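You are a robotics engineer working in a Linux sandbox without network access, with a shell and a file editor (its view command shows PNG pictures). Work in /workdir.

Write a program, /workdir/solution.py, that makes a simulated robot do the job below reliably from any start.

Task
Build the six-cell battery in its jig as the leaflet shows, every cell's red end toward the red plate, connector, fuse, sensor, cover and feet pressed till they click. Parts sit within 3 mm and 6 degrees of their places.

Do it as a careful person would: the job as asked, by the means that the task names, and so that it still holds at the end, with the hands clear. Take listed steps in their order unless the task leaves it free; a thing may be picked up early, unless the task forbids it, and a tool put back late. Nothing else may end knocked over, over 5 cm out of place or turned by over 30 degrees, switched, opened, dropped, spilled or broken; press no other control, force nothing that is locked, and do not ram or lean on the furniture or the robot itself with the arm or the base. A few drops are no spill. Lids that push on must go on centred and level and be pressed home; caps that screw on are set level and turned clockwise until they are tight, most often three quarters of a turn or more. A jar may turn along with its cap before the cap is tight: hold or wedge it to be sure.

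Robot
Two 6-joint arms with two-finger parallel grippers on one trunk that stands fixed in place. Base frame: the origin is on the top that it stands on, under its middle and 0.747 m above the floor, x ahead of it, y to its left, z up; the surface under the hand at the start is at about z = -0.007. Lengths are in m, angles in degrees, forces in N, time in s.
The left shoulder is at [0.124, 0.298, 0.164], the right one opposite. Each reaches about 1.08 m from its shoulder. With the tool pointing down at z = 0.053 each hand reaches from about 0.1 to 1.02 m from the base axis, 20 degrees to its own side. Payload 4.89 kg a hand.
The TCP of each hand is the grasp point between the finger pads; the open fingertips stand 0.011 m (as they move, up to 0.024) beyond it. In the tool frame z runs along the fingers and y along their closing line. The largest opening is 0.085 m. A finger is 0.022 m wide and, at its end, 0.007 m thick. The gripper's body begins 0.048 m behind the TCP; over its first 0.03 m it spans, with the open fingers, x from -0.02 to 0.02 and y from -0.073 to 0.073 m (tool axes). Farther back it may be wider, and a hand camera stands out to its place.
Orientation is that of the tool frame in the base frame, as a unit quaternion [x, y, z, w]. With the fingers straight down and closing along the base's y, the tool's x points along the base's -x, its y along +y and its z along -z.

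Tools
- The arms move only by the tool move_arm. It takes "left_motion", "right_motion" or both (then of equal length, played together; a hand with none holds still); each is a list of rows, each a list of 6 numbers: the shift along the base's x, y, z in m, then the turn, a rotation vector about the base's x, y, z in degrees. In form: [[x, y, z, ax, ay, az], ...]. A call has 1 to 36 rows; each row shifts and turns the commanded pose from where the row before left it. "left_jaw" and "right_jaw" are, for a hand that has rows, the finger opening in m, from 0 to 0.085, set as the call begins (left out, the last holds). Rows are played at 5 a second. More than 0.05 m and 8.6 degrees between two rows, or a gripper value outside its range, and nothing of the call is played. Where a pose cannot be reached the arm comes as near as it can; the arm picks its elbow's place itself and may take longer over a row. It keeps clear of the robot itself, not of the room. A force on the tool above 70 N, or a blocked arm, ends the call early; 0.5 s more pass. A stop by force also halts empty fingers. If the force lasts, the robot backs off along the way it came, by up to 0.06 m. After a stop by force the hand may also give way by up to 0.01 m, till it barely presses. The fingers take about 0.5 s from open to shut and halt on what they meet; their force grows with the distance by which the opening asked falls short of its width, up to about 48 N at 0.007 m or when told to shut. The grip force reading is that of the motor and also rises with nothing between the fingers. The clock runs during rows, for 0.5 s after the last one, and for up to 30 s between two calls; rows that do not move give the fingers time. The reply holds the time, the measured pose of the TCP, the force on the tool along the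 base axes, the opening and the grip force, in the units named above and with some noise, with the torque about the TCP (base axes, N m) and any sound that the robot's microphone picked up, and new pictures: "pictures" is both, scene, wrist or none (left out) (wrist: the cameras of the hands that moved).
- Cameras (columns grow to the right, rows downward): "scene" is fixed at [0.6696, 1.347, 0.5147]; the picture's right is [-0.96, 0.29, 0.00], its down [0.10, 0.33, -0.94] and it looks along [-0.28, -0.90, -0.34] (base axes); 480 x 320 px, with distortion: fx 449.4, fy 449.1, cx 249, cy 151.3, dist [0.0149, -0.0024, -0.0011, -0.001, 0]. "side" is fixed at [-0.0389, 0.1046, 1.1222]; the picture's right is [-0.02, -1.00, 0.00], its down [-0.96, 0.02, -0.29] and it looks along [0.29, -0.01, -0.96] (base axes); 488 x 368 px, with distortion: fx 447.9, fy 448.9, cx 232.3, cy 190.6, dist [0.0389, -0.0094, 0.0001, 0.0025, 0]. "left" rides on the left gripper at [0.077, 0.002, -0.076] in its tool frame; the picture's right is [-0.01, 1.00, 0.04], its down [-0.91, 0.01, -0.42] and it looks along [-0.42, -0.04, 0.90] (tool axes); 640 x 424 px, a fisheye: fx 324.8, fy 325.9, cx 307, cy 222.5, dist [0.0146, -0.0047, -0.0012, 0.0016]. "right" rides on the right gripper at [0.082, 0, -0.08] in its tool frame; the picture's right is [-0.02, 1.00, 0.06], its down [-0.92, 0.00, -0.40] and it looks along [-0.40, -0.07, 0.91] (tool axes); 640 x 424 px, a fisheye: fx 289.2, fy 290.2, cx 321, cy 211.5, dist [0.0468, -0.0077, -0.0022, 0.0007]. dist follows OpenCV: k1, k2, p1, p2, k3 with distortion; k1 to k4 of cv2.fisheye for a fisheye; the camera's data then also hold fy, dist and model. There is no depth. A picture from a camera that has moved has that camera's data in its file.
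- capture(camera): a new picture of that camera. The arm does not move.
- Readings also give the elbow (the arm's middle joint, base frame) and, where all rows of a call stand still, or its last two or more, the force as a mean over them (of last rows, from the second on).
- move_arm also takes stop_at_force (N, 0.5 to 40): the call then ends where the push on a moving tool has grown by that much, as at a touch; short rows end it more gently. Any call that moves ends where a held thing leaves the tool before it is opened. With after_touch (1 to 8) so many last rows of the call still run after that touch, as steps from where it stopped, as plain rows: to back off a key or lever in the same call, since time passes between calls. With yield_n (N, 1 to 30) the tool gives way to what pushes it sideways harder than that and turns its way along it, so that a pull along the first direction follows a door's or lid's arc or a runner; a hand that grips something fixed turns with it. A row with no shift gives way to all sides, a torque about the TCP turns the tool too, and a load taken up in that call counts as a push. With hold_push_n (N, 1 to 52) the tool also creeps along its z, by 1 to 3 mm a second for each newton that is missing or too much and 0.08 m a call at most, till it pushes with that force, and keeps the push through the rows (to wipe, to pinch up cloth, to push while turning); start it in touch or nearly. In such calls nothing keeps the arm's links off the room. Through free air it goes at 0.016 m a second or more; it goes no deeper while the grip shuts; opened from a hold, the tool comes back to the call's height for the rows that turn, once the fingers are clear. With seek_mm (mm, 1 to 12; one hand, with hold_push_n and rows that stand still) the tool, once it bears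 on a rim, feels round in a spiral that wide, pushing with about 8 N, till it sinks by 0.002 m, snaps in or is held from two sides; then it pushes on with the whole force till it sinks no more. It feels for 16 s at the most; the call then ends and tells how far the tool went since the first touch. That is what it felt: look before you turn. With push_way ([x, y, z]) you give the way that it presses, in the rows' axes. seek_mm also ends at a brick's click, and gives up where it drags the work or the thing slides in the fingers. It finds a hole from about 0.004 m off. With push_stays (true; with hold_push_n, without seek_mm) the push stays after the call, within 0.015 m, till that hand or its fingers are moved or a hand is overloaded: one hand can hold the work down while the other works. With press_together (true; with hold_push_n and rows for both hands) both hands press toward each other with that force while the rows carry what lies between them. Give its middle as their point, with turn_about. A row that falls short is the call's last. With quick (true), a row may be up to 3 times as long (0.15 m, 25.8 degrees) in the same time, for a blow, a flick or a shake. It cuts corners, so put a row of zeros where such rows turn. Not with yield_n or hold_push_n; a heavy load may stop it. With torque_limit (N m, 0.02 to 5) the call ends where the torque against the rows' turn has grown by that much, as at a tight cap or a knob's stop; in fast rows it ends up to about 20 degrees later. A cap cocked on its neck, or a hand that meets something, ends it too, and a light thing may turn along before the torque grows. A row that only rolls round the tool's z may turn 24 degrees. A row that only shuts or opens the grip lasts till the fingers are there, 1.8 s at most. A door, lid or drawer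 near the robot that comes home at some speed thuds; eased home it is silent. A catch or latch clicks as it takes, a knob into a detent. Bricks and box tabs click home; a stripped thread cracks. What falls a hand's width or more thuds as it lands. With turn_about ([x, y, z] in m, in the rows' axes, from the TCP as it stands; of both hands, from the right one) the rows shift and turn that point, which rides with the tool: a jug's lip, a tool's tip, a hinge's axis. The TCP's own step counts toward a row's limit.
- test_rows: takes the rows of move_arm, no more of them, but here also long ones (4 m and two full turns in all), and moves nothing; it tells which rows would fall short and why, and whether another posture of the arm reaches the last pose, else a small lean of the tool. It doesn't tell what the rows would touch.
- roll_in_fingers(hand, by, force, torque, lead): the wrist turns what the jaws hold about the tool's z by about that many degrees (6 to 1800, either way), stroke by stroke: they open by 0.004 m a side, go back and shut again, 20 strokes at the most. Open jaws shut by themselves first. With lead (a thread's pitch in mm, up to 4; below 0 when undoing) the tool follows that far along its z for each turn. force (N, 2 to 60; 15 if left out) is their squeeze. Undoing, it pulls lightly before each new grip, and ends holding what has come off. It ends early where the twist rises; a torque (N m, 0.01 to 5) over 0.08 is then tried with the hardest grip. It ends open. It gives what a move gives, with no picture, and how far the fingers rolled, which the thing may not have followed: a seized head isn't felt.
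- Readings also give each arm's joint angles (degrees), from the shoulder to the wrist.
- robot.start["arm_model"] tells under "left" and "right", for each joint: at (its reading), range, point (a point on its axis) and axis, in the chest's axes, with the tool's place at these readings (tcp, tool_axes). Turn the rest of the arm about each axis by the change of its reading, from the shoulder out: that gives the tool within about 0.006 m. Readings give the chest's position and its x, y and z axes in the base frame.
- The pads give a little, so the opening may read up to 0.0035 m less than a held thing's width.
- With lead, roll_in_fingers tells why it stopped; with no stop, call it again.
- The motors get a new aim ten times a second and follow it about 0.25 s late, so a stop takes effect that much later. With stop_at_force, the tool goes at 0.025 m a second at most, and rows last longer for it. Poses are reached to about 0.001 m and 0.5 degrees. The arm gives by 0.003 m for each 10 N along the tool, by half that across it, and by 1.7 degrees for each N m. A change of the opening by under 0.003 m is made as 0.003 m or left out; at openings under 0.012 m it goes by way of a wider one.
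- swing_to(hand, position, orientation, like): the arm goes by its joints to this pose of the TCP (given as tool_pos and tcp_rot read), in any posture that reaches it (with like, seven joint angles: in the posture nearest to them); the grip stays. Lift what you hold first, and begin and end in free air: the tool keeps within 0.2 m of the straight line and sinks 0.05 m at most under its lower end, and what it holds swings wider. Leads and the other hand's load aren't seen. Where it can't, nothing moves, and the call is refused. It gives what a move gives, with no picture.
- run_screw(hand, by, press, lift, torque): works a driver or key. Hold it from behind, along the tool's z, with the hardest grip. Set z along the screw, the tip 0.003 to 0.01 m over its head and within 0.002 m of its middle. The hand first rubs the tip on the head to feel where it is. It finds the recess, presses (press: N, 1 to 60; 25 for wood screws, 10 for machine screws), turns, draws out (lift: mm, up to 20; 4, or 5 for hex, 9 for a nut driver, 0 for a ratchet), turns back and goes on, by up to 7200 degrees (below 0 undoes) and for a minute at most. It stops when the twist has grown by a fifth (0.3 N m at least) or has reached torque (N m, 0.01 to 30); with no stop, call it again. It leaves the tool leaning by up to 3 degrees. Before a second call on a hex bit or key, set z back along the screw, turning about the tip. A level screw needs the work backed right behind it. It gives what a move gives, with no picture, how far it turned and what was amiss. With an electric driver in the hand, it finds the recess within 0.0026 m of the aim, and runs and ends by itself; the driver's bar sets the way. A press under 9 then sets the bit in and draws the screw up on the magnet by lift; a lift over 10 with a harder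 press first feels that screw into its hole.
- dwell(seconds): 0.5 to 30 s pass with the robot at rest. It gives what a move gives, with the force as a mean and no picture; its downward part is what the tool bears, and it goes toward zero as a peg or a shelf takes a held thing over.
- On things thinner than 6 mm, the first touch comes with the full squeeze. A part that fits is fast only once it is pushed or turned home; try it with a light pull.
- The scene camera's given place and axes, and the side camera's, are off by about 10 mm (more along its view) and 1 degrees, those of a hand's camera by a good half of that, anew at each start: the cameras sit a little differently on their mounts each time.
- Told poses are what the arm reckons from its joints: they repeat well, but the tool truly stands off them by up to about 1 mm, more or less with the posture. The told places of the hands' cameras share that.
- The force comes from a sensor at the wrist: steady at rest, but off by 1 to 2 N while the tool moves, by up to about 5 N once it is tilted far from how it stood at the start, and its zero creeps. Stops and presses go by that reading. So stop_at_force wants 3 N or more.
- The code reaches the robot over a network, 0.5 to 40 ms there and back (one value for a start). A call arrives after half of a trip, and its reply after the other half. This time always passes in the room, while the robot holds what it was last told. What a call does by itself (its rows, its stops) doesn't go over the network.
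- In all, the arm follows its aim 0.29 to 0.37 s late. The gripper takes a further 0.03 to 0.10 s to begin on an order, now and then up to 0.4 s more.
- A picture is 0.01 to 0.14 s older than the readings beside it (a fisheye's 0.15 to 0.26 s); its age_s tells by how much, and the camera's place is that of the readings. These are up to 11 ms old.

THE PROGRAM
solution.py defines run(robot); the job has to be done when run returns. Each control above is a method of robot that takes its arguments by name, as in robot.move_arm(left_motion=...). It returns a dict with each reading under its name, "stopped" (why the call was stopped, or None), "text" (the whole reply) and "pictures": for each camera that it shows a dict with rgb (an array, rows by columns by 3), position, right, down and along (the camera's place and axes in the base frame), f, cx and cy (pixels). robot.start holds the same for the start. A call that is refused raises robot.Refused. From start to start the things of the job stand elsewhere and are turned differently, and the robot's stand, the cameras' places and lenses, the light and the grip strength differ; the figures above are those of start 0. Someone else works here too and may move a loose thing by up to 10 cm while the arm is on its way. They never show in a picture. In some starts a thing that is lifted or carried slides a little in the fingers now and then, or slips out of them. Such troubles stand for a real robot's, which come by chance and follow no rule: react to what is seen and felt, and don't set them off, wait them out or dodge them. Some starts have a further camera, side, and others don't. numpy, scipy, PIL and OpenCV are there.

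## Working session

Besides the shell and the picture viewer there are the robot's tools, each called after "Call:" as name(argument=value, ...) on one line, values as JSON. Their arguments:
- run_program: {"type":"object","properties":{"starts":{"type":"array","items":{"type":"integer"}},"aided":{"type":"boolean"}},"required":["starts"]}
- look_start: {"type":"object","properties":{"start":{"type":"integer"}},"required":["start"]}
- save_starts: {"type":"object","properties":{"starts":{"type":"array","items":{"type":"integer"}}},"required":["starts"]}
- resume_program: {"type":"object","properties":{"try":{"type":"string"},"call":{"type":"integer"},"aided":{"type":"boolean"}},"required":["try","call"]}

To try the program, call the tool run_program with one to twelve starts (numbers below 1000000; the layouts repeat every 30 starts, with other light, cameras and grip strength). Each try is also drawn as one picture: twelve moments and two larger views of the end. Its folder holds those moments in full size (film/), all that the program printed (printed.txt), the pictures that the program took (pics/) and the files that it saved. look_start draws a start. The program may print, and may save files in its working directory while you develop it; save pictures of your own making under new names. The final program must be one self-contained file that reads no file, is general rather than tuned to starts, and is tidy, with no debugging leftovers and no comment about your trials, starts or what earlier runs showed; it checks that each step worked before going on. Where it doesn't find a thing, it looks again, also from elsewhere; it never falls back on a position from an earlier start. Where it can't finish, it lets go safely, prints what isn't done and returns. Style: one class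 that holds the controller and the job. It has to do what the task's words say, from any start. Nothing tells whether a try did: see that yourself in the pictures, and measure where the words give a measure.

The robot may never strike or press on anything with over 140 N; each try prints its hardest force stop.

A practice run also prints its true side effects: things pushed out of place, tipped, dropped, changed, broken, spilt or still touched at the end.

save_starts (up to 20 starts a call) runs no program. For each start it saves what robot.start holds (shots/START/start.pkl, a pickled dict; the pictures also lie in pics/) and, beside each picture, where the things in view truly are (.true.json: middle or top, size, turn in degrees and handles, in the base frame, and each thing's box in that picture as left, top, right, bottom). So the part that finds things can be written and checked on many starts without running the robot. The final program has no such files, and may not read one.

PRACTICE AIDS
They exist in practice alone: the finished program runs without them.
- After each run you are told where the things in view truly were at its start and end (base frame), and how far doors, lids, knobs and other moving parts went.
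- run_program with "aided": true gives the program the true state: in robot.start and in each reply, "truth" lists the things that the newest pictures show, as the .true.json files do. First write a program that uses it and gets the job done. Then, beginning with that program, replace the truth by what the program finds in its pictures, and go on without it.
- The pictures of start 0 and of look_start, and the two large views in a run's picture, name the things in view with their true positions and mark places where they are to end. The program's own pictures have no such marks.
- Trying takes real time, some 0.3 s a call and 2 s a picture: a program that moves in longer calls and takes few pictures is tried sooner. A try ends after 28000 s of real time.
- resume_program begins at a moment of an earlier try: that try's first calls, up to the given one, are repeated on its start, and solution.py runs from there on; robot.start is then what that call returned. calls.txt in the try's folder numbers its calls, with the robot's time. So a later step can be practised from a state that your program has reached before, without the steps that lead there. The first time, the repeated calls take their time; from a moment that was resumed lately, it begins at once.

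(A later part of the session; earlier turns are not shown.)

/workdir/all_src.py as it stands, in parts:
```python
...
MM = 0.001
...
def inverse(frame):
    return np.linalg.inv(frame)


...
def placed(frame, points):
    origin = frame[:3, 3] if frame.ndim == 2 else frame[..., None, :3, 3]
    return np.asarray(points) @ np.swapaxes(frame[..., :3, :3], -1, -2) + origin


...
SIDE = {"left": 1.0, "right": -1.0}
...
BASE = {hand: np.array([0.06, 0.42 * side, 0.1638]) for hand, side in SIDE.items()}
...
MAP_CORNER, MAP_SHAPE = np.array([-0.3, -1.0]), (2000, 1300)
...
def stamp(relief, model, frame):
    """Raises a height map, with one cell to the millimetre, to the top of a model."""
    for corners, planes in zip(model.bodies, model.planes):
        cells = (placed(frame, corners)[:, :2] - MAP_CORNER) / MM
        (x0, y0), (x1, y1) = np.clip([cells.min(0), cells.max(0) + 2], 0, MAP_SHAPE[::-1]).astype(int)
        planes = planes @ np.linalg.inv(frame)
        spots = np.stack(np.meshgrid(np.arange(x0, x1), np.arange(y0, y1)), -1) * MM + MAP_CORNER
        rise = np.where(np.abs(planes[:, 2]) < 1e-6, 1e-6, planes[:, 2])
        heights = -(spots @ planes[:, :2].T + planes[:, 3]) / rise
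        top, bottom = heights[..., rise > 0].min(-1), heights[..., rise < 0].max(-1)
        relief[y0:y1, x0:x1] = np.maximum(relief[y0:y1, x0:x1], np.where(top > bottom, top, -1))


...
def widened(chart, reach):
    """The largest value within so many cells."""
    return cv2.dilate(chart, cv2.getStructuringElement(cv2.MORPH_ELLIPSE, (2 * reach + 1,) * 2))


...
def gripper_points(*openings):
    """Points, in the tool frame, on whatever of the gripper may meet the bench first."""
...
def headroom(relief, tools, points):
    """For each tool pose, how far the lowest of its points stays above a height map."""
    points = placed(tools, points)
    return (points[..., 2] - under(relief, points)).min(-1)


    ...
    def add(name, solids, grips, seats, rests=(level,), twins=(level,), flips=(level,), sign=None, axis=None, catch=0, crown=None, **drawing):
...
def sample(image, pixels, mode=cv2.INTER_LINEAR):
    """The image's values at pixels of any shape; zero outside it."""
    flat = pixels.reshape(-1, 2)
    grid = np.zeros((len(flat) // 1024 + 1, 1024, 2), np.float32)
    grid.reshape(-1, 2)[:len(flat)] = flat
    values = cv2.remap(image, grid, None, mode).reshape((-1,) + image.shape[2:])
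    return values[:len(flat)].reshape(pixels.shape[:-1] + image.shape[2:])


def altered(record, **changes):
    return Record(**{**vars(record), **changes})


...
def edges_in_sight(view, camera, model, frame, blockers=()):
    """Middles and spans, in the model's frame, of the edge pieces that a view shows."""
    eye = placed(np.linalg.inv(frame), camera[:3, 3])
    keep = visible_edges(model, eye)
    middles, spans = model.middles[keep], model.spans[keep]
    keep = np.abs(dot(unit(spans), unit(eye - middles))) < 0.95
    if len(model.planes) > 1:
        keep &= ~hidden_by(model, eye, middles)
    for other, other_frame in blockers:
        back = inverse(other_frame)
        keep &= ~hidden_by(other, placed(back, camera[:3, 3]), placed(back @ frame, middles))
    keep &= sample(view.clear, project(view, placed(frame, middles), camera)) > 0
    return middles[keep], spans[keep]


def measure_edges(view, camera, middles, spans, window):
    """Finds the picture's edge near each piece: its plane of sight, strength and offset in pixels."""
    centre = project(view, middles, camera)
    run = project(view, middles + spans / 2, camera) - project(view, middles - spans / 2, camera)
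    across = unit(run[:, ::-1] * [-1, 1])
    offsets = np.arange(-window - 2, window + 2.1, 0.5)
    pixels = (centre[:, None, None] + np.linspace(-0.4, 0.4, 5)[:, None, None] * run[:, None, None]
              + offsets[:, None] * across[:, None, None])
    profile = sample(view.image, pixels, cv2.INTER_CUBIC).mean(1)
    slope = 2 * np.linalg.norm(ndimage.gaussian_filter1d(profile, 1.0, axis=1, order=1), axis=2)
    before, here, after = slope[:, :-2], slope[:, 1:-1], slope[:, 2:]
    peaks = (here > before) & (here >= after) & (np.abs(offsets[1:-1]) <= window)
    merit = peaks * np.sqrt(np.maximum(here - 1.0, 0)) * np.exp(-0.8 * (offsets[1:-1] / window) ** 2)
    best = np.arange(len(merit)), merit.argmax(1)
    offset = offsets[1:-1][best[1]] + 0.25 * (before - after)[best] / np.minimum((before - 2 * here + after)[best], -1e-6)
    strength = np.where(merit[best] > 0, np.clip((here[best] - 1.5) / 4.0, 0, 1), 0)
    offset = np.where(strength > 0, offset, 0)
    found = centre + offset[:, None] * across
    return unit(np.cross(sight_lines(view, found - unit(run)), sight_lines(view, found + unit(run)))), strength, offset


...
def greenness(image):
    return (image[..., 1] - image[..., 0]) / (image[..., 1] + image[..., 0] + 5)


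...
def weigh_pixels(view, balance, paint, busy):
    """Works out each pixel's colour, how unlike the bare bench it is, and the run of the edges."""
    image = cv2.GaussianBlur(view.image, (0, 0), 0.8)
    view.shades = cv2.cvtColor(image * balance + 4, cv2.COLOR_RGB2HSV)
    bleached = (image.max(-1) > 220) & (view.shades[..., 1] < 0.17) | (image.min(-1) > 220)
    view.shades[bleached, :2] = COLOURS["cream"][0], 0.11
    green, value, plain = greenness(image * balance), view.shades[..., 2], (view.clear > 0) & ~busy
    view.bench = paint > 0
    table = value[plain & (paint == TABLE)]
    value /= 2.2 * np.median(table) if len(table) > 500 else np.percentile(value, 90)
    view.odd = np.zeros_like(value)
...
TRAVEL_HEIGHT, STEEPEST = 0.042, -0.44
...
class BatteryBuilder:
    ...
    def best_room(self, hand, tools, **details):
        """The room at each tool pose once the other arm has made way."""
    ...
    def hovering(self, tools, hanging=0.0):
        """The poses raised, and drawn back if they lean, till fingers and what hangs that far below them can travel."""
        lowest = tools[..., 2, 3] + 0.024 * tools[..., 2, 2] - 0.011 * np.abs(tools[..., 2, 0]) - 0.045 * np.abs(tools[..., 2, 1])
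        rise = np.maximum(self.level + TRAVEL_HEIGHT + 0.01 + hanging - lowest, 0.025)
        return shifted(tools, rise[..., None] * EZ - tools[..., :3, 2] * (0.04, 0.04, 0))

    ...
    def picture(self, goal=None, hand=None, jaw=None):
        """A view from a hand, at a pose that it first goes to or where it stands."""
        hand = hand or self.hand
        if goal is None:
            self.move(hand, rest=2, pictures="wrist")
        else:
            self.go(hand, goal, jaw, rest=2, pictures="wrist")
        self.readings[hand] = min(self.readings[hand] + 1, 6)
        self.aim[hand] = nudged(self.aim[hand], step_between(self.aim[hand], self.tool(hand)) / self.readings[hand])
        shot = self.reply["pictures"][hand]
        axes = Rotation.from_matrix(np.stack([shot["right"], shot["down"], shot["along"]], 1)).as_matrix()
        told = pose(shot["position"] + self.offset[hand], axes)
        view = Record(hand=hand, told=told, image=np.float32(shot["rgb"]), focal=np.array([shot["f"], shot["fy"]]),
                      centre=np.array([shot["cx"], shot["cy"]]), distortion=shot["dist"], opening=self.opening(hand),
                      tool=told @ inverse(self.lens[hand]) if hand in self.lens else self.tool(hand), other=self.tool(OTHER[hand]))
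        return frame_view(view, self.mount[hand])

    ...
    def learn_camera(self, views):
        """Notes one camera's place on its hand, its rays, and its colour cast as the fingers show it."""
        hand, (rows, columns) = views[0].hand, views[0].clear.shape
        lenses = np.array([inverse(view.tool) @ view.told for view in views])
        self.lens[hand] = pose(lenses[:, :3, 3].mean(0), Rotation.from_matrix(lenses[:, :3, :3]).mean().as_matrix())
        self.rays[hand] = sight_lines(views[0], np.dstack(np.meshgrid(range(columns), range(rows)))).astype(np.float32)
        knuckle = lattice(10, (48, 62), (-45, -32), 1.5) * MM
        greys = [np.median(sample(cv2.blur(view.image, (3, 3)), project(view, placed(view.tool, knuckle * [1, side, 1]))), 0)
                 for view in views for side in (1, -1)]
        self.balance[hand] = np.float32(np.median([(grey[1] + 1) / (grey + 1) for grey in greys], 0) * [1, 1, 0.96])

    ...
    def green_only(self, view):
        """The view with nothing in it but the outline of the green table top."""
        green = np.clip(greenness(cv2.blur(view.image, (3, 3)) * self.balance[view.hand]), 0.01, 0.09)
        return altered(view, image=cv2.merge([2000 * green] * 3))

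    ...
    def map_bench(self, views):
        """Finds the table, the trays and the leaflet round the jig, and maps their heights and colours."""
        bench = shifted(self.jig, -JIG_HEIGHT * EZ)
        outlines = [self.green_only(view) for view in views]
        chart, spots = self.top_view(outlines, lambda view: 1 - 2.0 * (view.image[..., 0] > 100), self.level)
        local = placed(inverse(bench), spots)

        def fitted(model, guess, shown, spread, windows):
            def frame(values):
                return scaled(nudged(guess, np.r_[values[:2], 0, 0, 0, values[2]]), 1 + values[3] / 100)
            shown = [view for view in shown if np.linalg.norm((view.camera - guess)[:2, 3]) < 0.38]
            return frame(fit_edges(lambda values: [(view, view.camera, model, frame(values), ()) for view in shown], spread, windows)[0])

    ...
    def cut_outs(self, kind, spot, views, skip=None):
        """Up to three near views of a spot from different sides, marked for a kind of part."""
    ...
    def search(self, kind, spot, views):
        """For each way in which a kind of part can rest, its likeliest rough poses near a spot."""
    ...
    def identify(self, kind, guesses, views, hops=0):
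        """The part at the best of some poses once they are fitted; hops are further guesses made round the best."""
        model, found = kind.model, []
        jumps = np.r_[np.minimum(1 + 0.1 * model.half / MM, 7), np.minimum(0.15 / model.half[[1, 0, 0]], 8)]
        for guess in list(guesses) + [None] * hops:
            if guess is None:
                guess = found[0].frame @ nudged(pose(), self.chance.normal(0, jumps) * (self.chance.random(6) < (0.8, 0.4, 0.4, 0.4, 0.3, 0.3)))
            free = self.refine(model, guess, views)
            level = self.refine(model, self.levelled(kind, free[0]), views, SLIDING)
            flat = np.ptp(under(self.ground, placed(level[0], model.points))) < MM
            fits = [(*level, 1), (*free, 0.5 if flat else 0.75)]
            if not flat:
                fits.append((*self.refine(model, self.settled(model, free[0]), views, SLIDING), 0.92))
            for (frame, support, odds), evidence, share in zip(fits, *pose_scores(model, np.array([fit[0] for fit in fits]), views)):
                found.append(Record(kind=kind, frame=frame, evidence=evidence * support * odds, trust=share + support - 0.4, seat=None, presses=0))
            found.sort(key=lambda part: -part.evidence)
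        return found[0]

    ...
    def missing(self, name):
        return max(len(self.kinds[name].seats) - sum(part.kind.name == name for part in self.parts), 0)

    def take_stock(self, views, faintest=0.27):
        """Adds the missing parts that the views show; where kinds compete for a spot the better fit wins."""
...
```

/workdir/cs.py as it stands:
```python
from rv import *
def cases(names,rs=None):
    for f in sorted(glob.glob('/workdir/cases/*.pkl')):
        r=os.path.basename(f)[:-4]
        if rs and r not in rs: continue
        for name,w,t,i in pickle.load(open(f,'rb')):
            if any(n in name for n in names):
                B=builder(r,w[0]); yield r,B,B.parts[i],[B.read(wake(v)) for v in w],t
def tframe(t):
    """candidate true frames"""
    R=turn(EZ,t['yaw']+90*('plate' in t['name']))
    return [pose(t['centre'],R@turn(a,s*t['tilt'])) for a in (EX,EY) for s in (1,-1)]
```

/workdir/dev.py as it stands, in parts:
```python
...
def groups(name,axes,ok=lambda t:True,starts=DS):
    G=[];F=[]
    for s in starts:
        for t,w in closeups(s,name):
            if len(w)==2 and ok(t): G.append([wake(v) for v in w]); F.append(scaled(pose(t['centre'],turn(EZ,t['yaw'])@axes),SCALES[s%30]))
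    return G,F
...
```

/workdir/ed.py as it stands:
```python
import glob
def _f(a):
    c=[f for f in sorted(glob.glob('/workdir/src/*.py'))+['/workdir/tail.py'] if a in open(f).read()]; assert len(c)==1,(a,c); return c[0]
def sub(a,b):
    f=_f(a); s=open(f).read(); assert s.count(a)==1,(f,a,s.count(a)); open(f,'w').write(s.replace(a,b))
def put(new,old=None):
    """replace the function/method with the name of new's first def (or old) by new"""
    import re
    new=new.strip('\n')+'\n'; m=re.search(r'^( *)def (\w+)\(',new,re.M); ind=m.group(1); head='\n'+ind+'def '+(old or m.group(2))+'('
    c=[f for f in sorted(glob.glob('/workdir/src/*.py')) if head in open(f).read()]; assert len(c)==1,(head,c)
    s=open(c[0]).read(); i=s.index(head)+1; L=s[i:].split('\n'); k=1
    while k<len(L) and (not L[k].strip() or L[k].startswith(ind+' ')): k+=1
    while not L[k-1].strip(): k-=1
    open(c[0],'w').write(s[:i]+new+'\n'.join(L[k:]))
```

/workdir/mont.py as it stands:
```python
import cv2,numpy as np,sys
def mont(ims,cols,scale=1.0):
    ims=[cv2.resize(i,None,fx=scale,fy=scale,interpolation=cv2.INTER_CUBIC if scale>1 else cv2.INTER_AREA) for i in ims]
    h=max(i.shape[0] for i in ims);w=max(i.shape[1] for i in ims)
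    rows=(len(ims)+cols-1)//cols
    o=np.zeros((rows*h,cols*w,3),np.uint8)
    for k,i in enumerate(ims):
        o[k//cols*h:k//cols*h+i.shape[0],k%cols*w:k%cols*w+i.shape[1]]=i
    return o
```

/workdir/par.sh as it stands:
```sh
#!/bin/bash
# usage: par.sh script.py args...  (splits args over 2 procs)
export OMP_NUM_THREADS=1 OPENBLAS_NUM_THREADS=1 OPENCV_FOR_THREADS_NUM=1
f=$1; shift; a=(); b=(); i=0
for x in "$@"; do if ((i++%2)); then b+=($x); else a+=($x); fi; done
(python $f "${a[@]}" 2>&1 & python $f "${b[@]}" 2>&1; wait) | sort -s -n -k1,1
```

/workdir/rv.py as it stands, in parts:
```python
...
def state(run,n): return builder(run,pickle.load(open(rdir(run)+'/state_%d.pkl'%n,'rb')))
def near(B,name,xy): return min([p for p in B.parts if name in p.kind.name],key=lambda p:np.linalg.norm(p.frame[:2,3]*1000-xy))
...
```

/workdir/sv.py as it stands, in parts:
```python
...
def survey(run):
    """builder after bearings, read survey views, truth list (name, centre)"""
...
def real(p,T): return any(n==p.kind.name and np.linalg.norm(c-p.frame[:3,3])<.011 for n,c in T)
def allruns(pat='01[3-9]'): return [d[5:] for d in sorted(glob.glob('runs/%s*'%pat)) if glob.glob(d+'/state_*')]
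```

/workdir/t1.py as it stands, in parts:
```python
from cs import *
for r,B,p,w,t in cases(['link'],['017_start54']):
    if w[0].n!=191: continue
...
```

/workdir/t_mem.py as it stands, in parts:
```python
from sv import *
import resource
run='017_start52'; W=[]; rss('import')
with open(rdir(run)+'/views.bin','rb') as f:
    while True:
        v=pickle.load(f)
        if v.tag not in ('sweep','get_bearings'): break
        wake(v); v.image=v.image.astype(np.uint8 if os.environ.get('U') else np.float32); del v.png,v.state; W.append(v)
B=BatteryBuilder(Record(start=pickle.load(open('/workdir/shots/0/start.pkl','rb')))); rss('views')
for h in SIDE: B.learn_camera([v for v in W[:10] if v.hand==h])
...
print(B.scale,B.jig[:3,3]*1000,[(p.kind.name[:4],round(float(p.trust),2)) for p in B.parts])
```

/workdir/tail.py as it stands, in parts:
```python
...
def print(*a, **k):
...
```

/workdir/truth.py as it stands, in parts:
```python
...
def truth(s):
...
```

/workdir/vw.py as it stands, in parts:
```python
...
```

View /workdir/v/x.png

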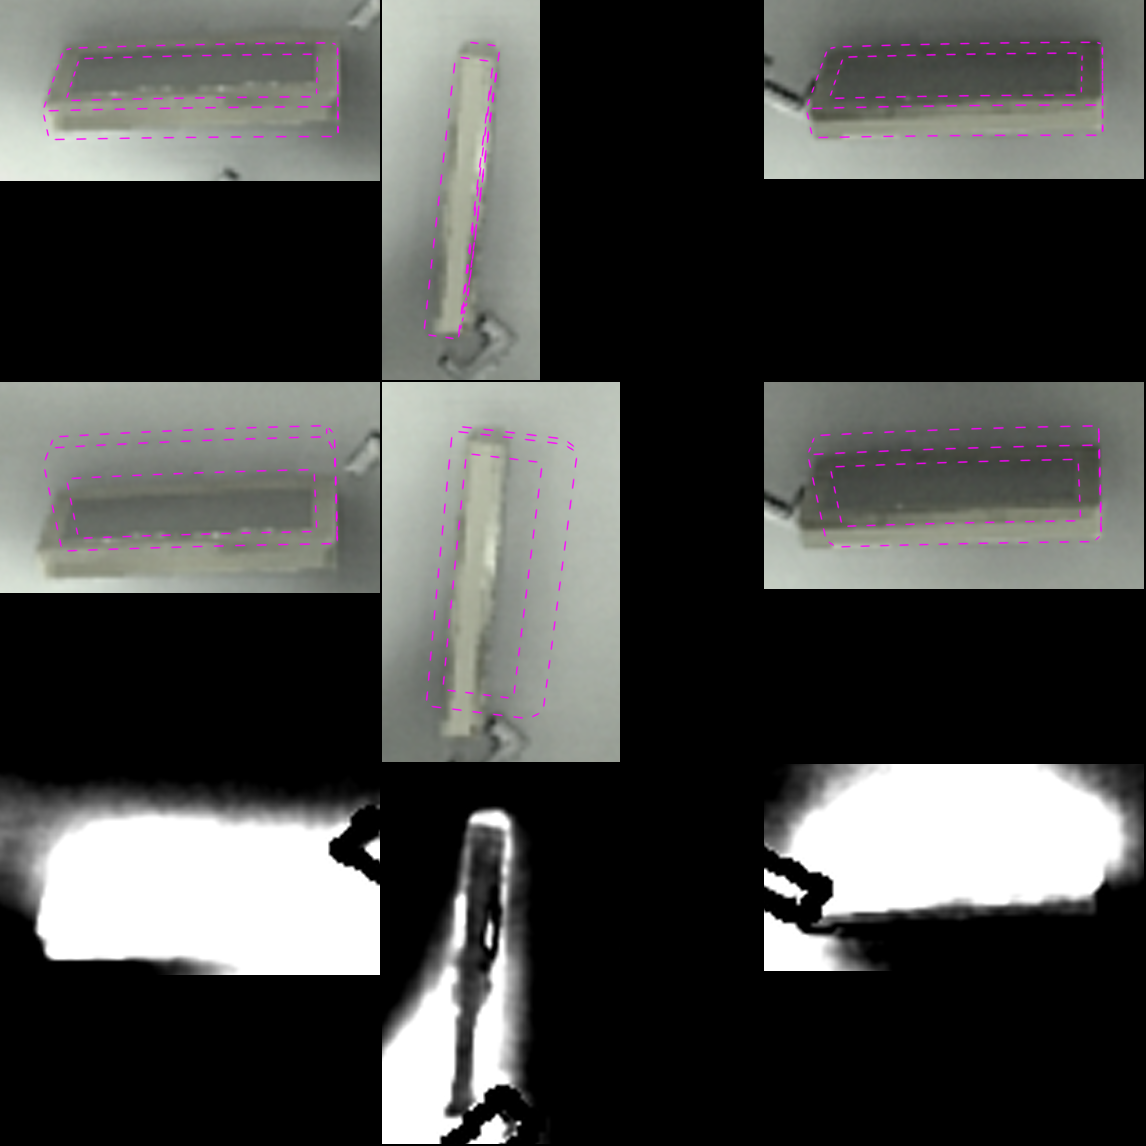

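```bash
cd /workdir && ls cases/*.pkl | wc -l && cat > t_marg.py <<'E'
"""margin between true rest and the other rest, for plates/boards"""
from cs import *
import all_src
half=int(sys.argv[1]); rs=[os.path.basename(f)[:-4] for f in sorted(glob.glob('cases/01[5-7]*.pkl'))][half::2]
import inspect
src=inspect.getsource(all_src.measure_edges)
variants={'old':'(here[best] - 1.5) / 4.0','p30':'(here[best] - np.percentile(slope,30,axis=1) - 1) / 4.0','p50':'(here[best] - np.median(slope,1) - 0.7) / 3.5','min':'(here[best] - 2*slope.min(1) - 1) / 4.0'}
for r,B,p,w,t in cases(os.environ.get('N','link').split(','),rs):
    if not t or t['tilt'] not in (0,90,100) or len(w)<3 or p.seat is not None or (r=='017_start54' and w[0].n>260): continue
    k=p.kind; spot=p.frame[:3,3]; V=B.cut_outs(k,spot,w,p); G=B.search(k,spot,V); out=[]
    for name,e in variants.items():
        exec(src.replace(variants['old'],e),vars(all_src)); B.chance=np.random.default_rng(0)
        a,b=B.identify(k,G[:1],V,6),B.identify(k,G[1:],V,6)
        if t['tilt']: a,b=b,a
        out.append('%s %.2f t%.2f/%.2f'%(name,b.evidence/a.evidence*(abs(a.frame[2,2]-b.frame[2,2])>.5),a.trust,b.trust))
    print(r,w[0].n,t['tilt'],' | '.join(out))
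E
time ./par.sh t_marg.py 0 1
```

```text
35
016_start33 178 0 old 1.74 t0.32/0.46 | p30 0.80 t0.54/0.36 | p50 0.77 t0.52/0.33 | min 0.88 t0.56/0.41
016_start33 220 0 old 0.41 t0.89/0.42 | p30 0.36 t0.88/0.35 | p50 0.32 t0.86/0.30 | min 0.39 t0.88/0.39
016_start36 184 0 old 0.01 t0.53/-0.01 | p30 0.00 t0.53/-0.11 | p50 0.02 t0.52/-0.10 | min 0.00 t0.53/-0.07
016_start36 227 0 old 0.16 t0.60/0.21 | p30 0.14 t0.60/0.16 | p50 0.13 t0.59/0.13 | min 0.15 t0.60/0.20
016_start51 175 0 old 0.10 t0.72/0.12 | p30 0.09 t0.70/0.07 | p50 0.09 t0.69/0.05 | min 0.10 t0.72/0.10
016_start51 217 0 old 0.15 t0.85/0.23 | p30 0.13 t0.84/0.17 | p50 0.12 t0.84/0.16 | min 0.14 t0.85/0.21
016_start32 191 0 old 0.16 t0.82/0.13 | p30 0.13 t0.82/0.06 | p50 0.12 t0.82/0.04 | min 0.15 t0.82/0.10
016_start32 240 0 old 0.72 t0.53/0.35 | p30 0.53 t0.49/0.20 | p50 0.46 t0.48/0.15 | min 0.65 t0.51/0.29
016_start34 190 0 old 0.10 t0.74/0.19 | p30 0.08 t0.73/0.11 | p50 0.07 t0.73/0.08 | min 0.09 t0.74/0.16
016_start34 236 0 old 0.42 t0.75/0.27 | p30 0.36 t0.75/0.20 | p50 0.32 t0.74/0.15 | min 0.45 t0.67/0.24
016_start48 384 0 old 0.16 t0.89/0.15 | p30 0.12 t0.87/0.05 | p50 0.10 t0.87/-0.00 | min 0.15 t0.88/0.11
016_start48 455 90 old 0.07 t0.88/0.17 | p30 0.06 t0.87/-0.01 | p50 0.05 t0.86/-0.03 | min 0.06 t0.88/0.12
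016_start48 484 0 old 0.15 t0.74/0.14 | p30 0.13 t0.73/0.08 | p50 0.12 t0.73/0.06 | min 0.14 t0.73/0.11
016_start48 515 90 old 0.09 t0.95/0.09 | p30 0.08 t0.95/0.04 | p50 0.06 t0.95/0.13 | min 0.08 t0.95/0.19
016_start48 551 90 old 0.10 t0.75/0.06 | p30 0.07 t0.75/-0.03 | p50 0.07 t0.76/-0.06 | min 0.09 t0.75/0.03
016_start48 583 0 old 0.18 t0.79/0.35 | p30 0.16 t0.78/0.28 | p50 0.14 t0.78/0.23 | min 0.17 t0.79/0.32
017_start46 178 0 old 0.61 t0.89/0.38 | p30 0.43 t0.86/0.24 | p50 0.39 t0.83/0.20 | min 0.52 t0.88/0.31
017_start46 224 0 old 0.72 t0.66/0.43 | p30 0.45 t0.59/0.27 | p50 0.40 t0.80/0.22 | min 0.70 t0.62/0.38
017_start54 191 0 old 0.99 t0.47/0.38 | p30 0.87 t0.42/0.29 | p50 0.86 t0.39/0.26 | min 0.93 t0.45/0.34
017_start54 236 90 old 0.11 t0.88/0.30 | p30 0.10 t0.88/0.26 | p50 0.10 t0.87/0.25 | min 0.10 t0.89/0.27
017_start45 181 0 old 0.60 t0.58/0.29 | p30 0.52 t0.57/0.23 | p50 0.46 t0.56/0.19 | min 0.58 t0.57/0.27
017_start45 267 0 old 0.83 t0.48/0.35 | p30 0.66 t0.44/0.23 | p50 0.58 t0.42/0.17 | min 0.76 t0.47/0.30
017_start50 180 0 old 0.34 t0.56/0.11 | p30 0.25 t0.54/0.03 | p50 0.25 t0.53/0.02 | min 0.30 t0.55/0.07
017_start50 229 0 old 0.46 t0.72/0.30 | p30 0.36 t0.71/0.21 | p50 0.34 t0.70/0.19 | min 0.42 t0.72/0.27
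017_start53 174 0 old 0.11 t0.74/0.13 | p30 0.10 t0.74/0.10 | p50 0.10 t0.73/0.09 | min 0.10 t0.74/0.12
017_start53 321 0 old 0.16 t0.55/0.16 | p30 0.18 t0.54/0.18 | p50 0.17 t0.54/0.16 | min 0.14 t0.55/0.12
017_start53 370 0 old 0.14 t0.80/0.24 | p30 0.12 t0.80/0.20 | p50 0.12 t0.80/0.19 | min 0.13 t0.80/0.23
017_start55 183 0 old 0.18 t0.64/0.09 | p30 0.15 t0.64/0.04 | p50 0.15 t0.64/0.04 | min 0.17 t0.64/0.07
017_start55 225 0 old 0.11 t0.76/0.00 | p30 0.10 t0.75/-0.05 | p50 0.11 t0.73/-0.04 | min 0.11 t0.76/-0.01
real	2m9.392s
user	3m32.611s
sys	0m0.854s
```

```bash
cd /workdir && python - <<'E'
from ed import *
sub("np.clip((here[best] - 1.5) / 4.0, 0, 1)","np.clip((here[best] - np.median(slope, 1) - 0.7) / 3.5, 0, 1)")
sub("evidence=evidence * support * odds","evidence=evidence * support ** 1.5 * odds")
E
ls cases/*.pkl | tr '\n' ' '; (time R=01[367] timeout 575 ./par.sh t_ex.py 0 1) 2>&1 | grep -v "52.*minus plate LOST" | tail -30
```

```text
cases/000_start30.pkl cases/000_start31.pkl cases/000_start32.pkl cases/000_start33.pkl cases/000_start34.pkl cases/000_start35.pkl cases/000_start36.pkl cases/000_start37.pkl cases/000_start38.pkl cases/000_start40.pkl cases/000_start41.pkl cases/013_start30.pkl cases/013_start32.pkl cases/013_start35.pkl cases/015_start32.pkl cases/015_start33.pkl cases/015_start34.pkl cases/015_start35.pkl cases/015_start36.pkl cases/015_start44.pkl cases/015_start48.pkl cases/015_start51.pkl cases/016_start32.pkl cases/016_start33.pkl cases/016_start34.pkl cases/016_start36.pkl cases/016_start48.pkl cases/016_start51.pkl cases/017_start45.pkl cases/017_start46.pkl cases/017_start50.pkl cases/017_start52.pkl cases/017_start53.pkl cases/017_start54.pkl cases/017_start55.pkl 013_start30 208 link plate d [ 1.6 -0.6 -1.3] tilt 10 true 0 yaw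 -0 up [ 0.  -0.2  1. ]
016_start48 426 link plate d [0.1 0.  0.1] tilt 97 true 95 yaw 115 up [-0.2  1.  -0.1]
016_start48 551 link plate d [ 0.3 -0.7 -0.4] tilt 90 true 90 yaw -148 up [-0.  1. -0.]
016_start48 1485 foot LOST None
016_start36 387 board LOST None
016_start36 525 board LOST None
016_start36 579 board LOST None
016_start36 597 board LOST None
016_start36 801 board LOST None
016_start36 1476 fuse LOST None
017_start53 606 fuse LOST None
017_start55 890 foot LOST None
017_start54 236 link plate d [-0.1 -0.2 -0. ] tilt 90 true 90 yaw 45 up [-0.  1.  0.]
999 163 cases 304s
999 165 cases 350s

real	5m50.918s
user	10m48.315s
sys	0m2.216s
```

```bash
cd /workdir && python - <<'E'
from ed import *
sub("""        spots = np.stack(np.meshgrid(np.arange(x0, x1), np.arange(y0, y1)), -1) * MM + MAP_CORNER
        rise = np.where(np.abs(planes[:, 2]) < 1e-6, 1e-6, planes[:, 2])
        heights = -(spots @ planes[:, :2].T + planes[:, 3]) / rise
        top, bottom = heights[..., rise > 0].min(-1), heights[..., rise < 0].max(-1)
""","""        xs, ys = np.arange(x0, x1) * MM + MAP_CORNER[0], np.arange(y0, y1)[:, None] * MM + MAP_CORNER[1]
        top, bottom = np.inf, -np.inf
        for a, b, rise, offset in planes:
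            heights = -(a * xs + b * ys + offset) / (rise if abs(rise) > 1e-6 else 1e-6)
            top, bottom = (np.minimum(top, heights), bottom) if rise >= -1e-6 else (top, np.maximum(bottom, heights))
""")
sub("""        planes = planes @ np.linalg.inv(frame)
""","")
sub("for a, b, rise, offset in planes:","for a, b, rise, offset in planes @ inverse(frame):")
sub("placed(np.linalg.inv(frame), camera","placed(inverse(frame), camera")
sub("    return values[:len(flat)].reshape(","    return np.float32(values[:len(flat)]).reshape(")
sub("image=np.float32(shot[\"rgb\"])","image=np.uint8(shot[\"rgb\"])")
sub("cv2.GaussianBlur(view.image, (0, 0), 0.8)","cv2.GaussianBlur(np.float32(view.image), (0, 0), 0.8)")
sub("sample(cv2.blur(view.image, (3, 3)), project","sample(cv2.blur(np.float32(view.image), (3, 3)), project")
sub("""greenness(cv2.blur(view.image, (3, 3)) * self.balance[view.hand]), 0.01, 0.09)
        return altered(view, image=cv2.merge([2000 * green] * 3))""","""greenness(cv2.blur(view.image * self.balance[view.hand], (3, 3))), 0.01, 0.09)
        return altered(view, image=np.uint8(2800 * green[..., None]))""")
sub("view.image[..., 0] > 100","view.image[..., 0] > 140")
E
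grep -n "def wake" -A8 dev.py; U=1 python t_mem.py
```

```text
61:def wake(v):
62-    if not hasattr(v,'image'):
63-        v.image=cv2.imdecode(v.png,1).astype(np.float32); frame_view(v,inverse(v.told)@v.camera)
64-    return v
65-def data(s):
66-    return pickle.load(open(sorted(glob.glob(f'/workdir/runs/*_start{s}/views.pkl'))[0],'rb'))
67-DS=(30,31,32,33,34,35,36,37,38,40,41)
68-def cdata(s):
69-    """calibrated views; returns jigs per hand, scale, views"""
import 90 91 1s | views 129 129 1s | spot 184 141 2s | cal 184 166 3s | map 303 303 12s | read 436 436 16s | stock 505 468 60s | 1.0777084438509221 [332.33  41.22   9.  ] [('cove', 1.14), ('shel', 0.84), ('cell', 1.13), ('cell', 1.08), ('cell', 1.07), ('cell', 1.01), ('cell', 0.98), ('cell', 0.94), ('plus', 0.64), ('fuse', 1.08), ('sens', 1.07), ('boar', 0.51), ('conn', 0.75), ('foot', 0.79), ('foot', 0.75), ('link', 0.45), ('link', 0.43)]
```

```bash
cd /workdir && sed -i 's/v.image=cv2.imdecode(v.png,1).astype(np.float32);/v.image=cv2.imdecode(v.png,1);/' dev.py && cat > t_stock.py <<'E'
"""whole take_stock on the survey views of runs"""
from sv import *
seen=set(); R=[]
for r in allruns(os.environ.get('R','01[5-9]'))[::-1]:
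    if r[4:] not in seen: seen.add(r[4:]); R.append(r)
for r in R[int(sys.argv[1])::2]:
    try: B,W,T=survey(r)
    except Exception as e: print(r,repr(e)); continue
    B.parts=[]; B.dismissed=[]; B.take_stock(W)
    print(r,'FALSE',[(p.kind.name,(p.frame[:2,3]*1000).round(),round(float(p.trust),2)) for p in B.parts if not real(p,T)],'MISS',[k for k in B.kinds if B.missing(k)],'low',[(p.kind.name[:5],round(float(p.trust),2)) for p in B.parts if real(p,T) and p.trust<.4],flush=True)
E
time timeout 578 ./par.sh t_stock.py 0 1
```

```text
015_start44 FALSE [('foot', array([466., -35.]), 0.59), ('foot', array([399.,  37.]), 0.69)] MISS [] low []
015_start35 FALSE [] MISS [] low []
016_start51 FALSE [] MISS [] low []
016_start48 FALSE [] MISS ['foot'] low []
016_start36 FALSE [] MISS ['board'] low []
016_start34 FALSE [] MISS [] low []
016_start33 FALSE [] MISS [] low []
016_start32 FALSE [] MISS [] low []
017_start54 FALSE [('foot', array([  78., -259.]), 0.78)] MISS [] low []
017_start55 FALSE [] MISS [] low [('foot', 0.29)]
017_start53 FALSE [] MISS [] low []
017_start52 FALSE [('foot', array([133.,  28.]), 0.8), ('foot', array([456.,  24.]), 0.77)] MISS ['minus plate'] low []
017_start50 FALSE [] MISS [] low []
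017_start46 FALSE [] MISS [] low [('board', 0.36)]
017_start45 FALSE [] MISS [] low []
real	6m16.323s
user	11m52.682s
sys	0m1.266s
```

```bash
cd /workdir && cat > t1.py <<'E'
from rv import *
B=state('017_start54',251); p=near(B,'link',(95,285)); k=p.kind
print(p.frame,B.level)
relief=B.relief(p); rel=widened(relief,2); g=k.grasps; tools=p.frame@g.frames
for w in np.unique(g.widths):
  for slack in (.012,.006):
    i=np.flatnonzero((g.widths==w)&(tools[:,2,2]<STEEPEST)&(abs(tools[:,2,1])<.5))
    near_=headroom(rel,tools[i],gripper_points(w,w+slack)); i=i[near_>.0006]
    print('w',w,slack,len(i))
    for gr in np.unique(g.groups[i]):
        j=i[g.groups[i]==gr]
        print('  z',tools[j[0],:3,2],'x',tools[j[0],:3,0],len(j),[ (h[0],round(1000*B.best_room(h,tools[j],opening=w+slack,low=True).max()),round(1000*B.best_room(h,B.hovering(tools[j],.015),opening=w+slack).max())) for h in SIDE])
E
python t1.py; python vw.py 017_start54 236:248 -a
```

```text
[[ 0.33  0.   -0.94  0.09]
 [-0.94 -0.   -0.33  0.28]
 [-0.    1.    0.   -0.  ]
 [ 0.    0.    0.    1.  ]] -0.006572514835006947
w 0.004959702432429674 0.012 0
w 0.004959702432429674 0.006 0
w 0.016862988270260892 0.012 0
w 0.016862988270260892 0.006 0
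w 0.03977681350808599 0.012 34
  z [ 0.82  0.28 -0.5 ] x [0.47 0.16 0.87] 2 [('l', -1, 17), ('r', -3, -18)]
  z [ 0.75  0.26 -0.6 ] x [0.57 0.2  0.8 ] 5 [('l', -3, 16), ('r', -3, 1)]
  z [ 0.67  0.23 -0.71] x [0.67 0.23 0.71] 3 [('l', -1000, 10), ('r', -9, 10)]
  z [-0.  0. -1.] x [ 0.94  0.33 -0.  ] 6 [('l', -1000, -86), ('r', -29, -29)]
  z [-0.67 -0.23 -0.71] x [ 0.67  0.23 -0.71] 1 [('l', -1000, -1000), ('r', -24, -9)]
  z [ 0.82  0.28 -0.5 ] x [-0.47 -0.16 -0.87] 2 [('l', -1, -5), ('r', -3, -18)]
  z [ 0.75  0.26 -0.6 ] x [-0.57 -0.2  -0.8 ] 5 [('l', -3, 12), ('r', -3, 1)]
  z [ 0.67  0.23 -0.71] x [-0.67 -0.23 -0.71] 3 [('l', -1000, 10), ('r', -9, 10)]
  z [-0.  0. -1.] x [-0.94 -0.33  0.  ] 6 [('l', -1000, -86), ('r', -29, -29)]
  z [-0.67 -0.23 -0.71] x [-0.67 -0.23  0.71] 1 [('l', -77, -37), ('r', -24, -9)]
w 0.03977681350808599 0.006 34
  z [ 0.82  0.28 -0.5 ] x [0.47 0.16 0.87] 2 [('l', -1, 19), ('r', -3, -18)]
  z [ 0.75  0.26 -0.6 ] x [0.57 0.2  0.8 ] 5 [('l', -3, 19), ('r', -3, 1)]
  z [ 0.67  0.23 -0.71] x [0.67 0.23 0.71] 3 [('l', -1000, 10), ('r', -9, 10)]
  z [-0.  0. -1.] x [ 0.94  0.33 -0.  ] 6 [('l', -1000, -86), ('r', -29, -29)]
  z [-0.67 -0.23 -0.71] x [ 0.67  0.23 -0.71] 1 [('l', -1000, -1000), ('r', -24, -9)]
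  z [ 0.82  0.28 -0.5 ] x [-0.47 -0.16 -0.87] 2 [('l', -1, -5), ('r', -3, -18)]
  z [ 0.75  0.26 -0.6 ] x [-0.57 -0.2  -0.8 ] 5 [('l', -3, 12), ('r', -3, 1)]
  z [ 0.67  0.23 -0.71] x [-0.67 -0.23 -0.71] 3 [('l', -1000, 10), ('r', -9, 10)]
  z [-0.  0. -1.] x [-0.94 -0.33  0.  ] 6 [('l', -1000, -86), ('r', -29, -29)]
  z [-0.67 -0.23 -0.71] x [-0.67 -0.23  0.71] 1 [('l', -77, -37), ('r', -24, -9)]
```

View /workdir/v/x.png

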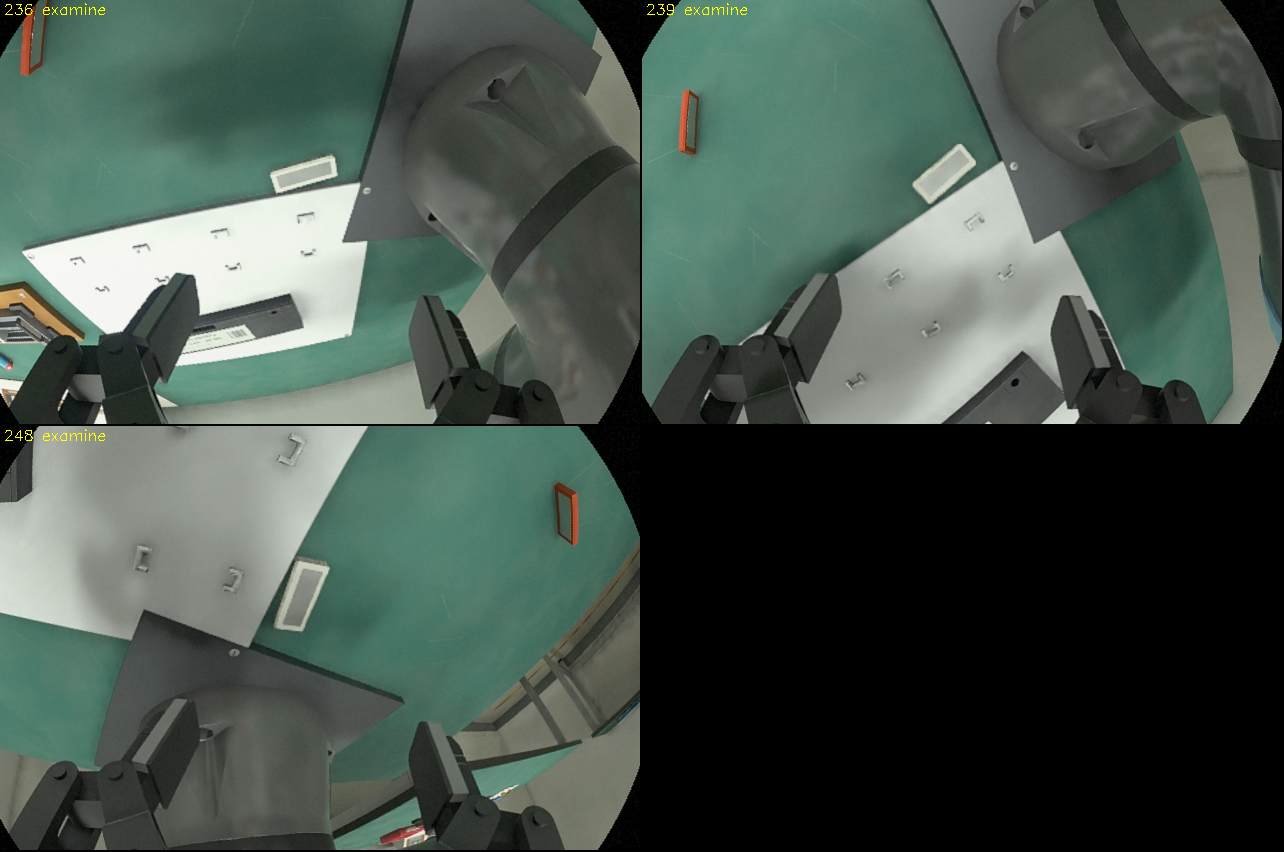

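```bash
cd /workdir && cat t_route.py truth.py; python - <<'E'
from dev import *
R=[]
for s in range(30):
    for t in truth(s) if isinstance(truth(s),list) else truth(s).values():
        c=np.array(t['centre']); r=min(np.linalg.norm((c-BASE[h])[:2]) for h in SIDE); q=np.linalg.norm(c[:2])
        if r<.17 or q<.12: R.append('%d %s r%.0f q%.0f t%s'%(s,t['name'].split()[-1] if 'plate' not in t['name'] else t['name'][:5],r*1000,q*1000,t['tilt']))
print('; '.join(R))
E
```

```text
"""random awkward places: looks + plan chains with routes (no robot)"""
from rv import *
seed=int(sys.argv[1]); rng=np.random.default_rng(seed); run=('015_start51','015_start44','016_start32','015_start34','016_start36','016_start33')[seed%6]
fs=sorted(int(f.split('_')[-1][:-4]) for f in glob.glob(rdir(run)+'/state_*')); B=next(b for b in (state(run,k) for k in fs) if b.fitted('shell'))
vars(B).pop("parks",0); B.refused={h:[] for h in SIDE}; B.failed=[]
op={h:WIDEST for h in SIDE}; rows=[0]
def move(hand,targets=(),jaw=None,**k):
    if len(targets): r,p=rows_through(B.aim[hand],targets); B.aim[hand]=p[-1]; rows[0]+=len(r)
    if jaw is not None: op[hand]=jaw
B.move=move; B.passable=lambda *a:True; B.opening=op.get; B.picture=lambda goal,hand,jaw:B.go(hand,goal,jaw)
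shell=B.fitted('shell'); bad=0; t0=time.time(); N=int(os.environ.get('K',28)); names=os.environ.get('N','cell,link plate,board,connector,fuse,sensor,foot').split(','); L=[]
for it in range(N):
    k=B.kinds[names[it%len(names)]]
    while True:
        w=rng.integers(4); r=rng.uniform(.1,.24) if w<2 else rng.uniform(.075,.17) if w==2 else rng.uniform(.2,.5); a=rng.uniform(-90,90)
        c=(BASE[('left','right')[w]]*[1,1,0] if w<2 else 0)+turn(EZ,a)@EX*r; ri=rng.integers(len(k.rests)); fl=k.flips[rng.integers(len(k.flips))] if os.environ.get('F') else np.eye(3)
        F=B.settled(k.model,pose(c,turn(EZ,rng.uniform(0,360))@k.rests[ri]@fl)); P=placed(F,k.model.corners)
        if np.ptp(under(B.ground,placed(F,1.2*k.model.points)))<.001 and min(np.linalg.norm(P[:,:2]-BASE[h][:2],axis=1).min() for h in SIDE)>.085 and np.linalg.norm(P[:,:2],axis=1).min()>.06 and F[2,3]<B.level+.025 and under(B.paint,P).min()>0: break
    p=Record(kind=k,frame=F,seat=None,presses=0); B.parts=shell+[p]; out=[]; why=''; B.load=None
    for step in range(6):
        try:
            s=rng.uniform(0,360); why='look'
            for way,sl in ((0,38),(90,20),(180,38)) if not os.environ.get('NOLOOK') else (): B.look(p.frame[:3,3],s+way,sl,.15)
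            why='plan'; m=B.plan(p,p.frame); out.append(show(m))
            if not m: break
            why='hover'; hv=B.hovering(p.frame@m.grasp,.015); B.go(m.hand,hv,m.opening); op[m.hand]=m.width
            if not m.taker and m.width: why='carry'; B.load=altered(m,held=inverse(m.grasp)); B.go(m.hand,B.hovering(m.goal@m.grasp,.015)); B.load=None
        except RuntimeError: break
        why='long'
        if m.seat is not None: why=''; break
        p.frame=m.goal
    L.append(len(out))
    if why: bad+=1; print(seed,why,k.name,'LRPF'[w],'r%.0f a%.0f'%(r*1000,a),'yaw %.0f'%(wrapped(heading(F[:3,0])-a)%180),'up',F[2,:3].round().astype(int),len(out),out[-1:] if why!='plan' else '',flush=True)
print(99,seed,'scale %.2f'%B.scale,bad,'/',N,np.bincount(L),'rows',rows[0],'%.0fs'%(time.time()-t0))
import json,glob,numpy as np
def truth(s):
    T={}
    for f in glob.glob(f'/workdir/shots/{s}/pics/*.true.json'):
        for t in json.load(open(f))['things']: T[(t['name'],tuple(t['centre']))]=t
    return list(T.values())
0 cell r167 q280 t0; 1 plus  r141 q335 t0; 2 sensor r151 q501 t90; 3 plus  r166 q433 t0; 3 fuse r411 q80 t90; 4 cell r97 q399 t101; 7 cell r146 q470 t0; 8 plus  r160 q513 t0; 9 link  r142 q513 t0; 9 cell r312 q113 t0; 10 plus  r164 q260 t0; 10 cell r117 q460 t0; 12 fuse r123 q509 t90; 12 sensor r157 q514 t90; 12 cover r126 q317 t2; 13 cell r161 q308 t0; 17 cell r165 q292 t0; 18 minus r383 q94 t0; 18 cell r122 q409 t6; 18 fuse r122 q516 t90; 20 link  r151 q422 t0; 21 link  r141 q379 t0; 21 plus  r145 q426 t0; 21 cell r133 q505 t0; 22 plus  r168 q345 t0; 23 link  r122 q402 t0; 24 link  r139 q300 t90; 24 sensor r157 q504 t90; 26 cell r161 q495 t0; 26 board r156 q378 t100; 27 cell r407 q109 t0; 27 cell r165 q318 t0; 27 fuse r136 q424 t90; 28 cell r168 q397 t0;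 29 cell r332 q112 t52; 29 board r148 q276 t0
```

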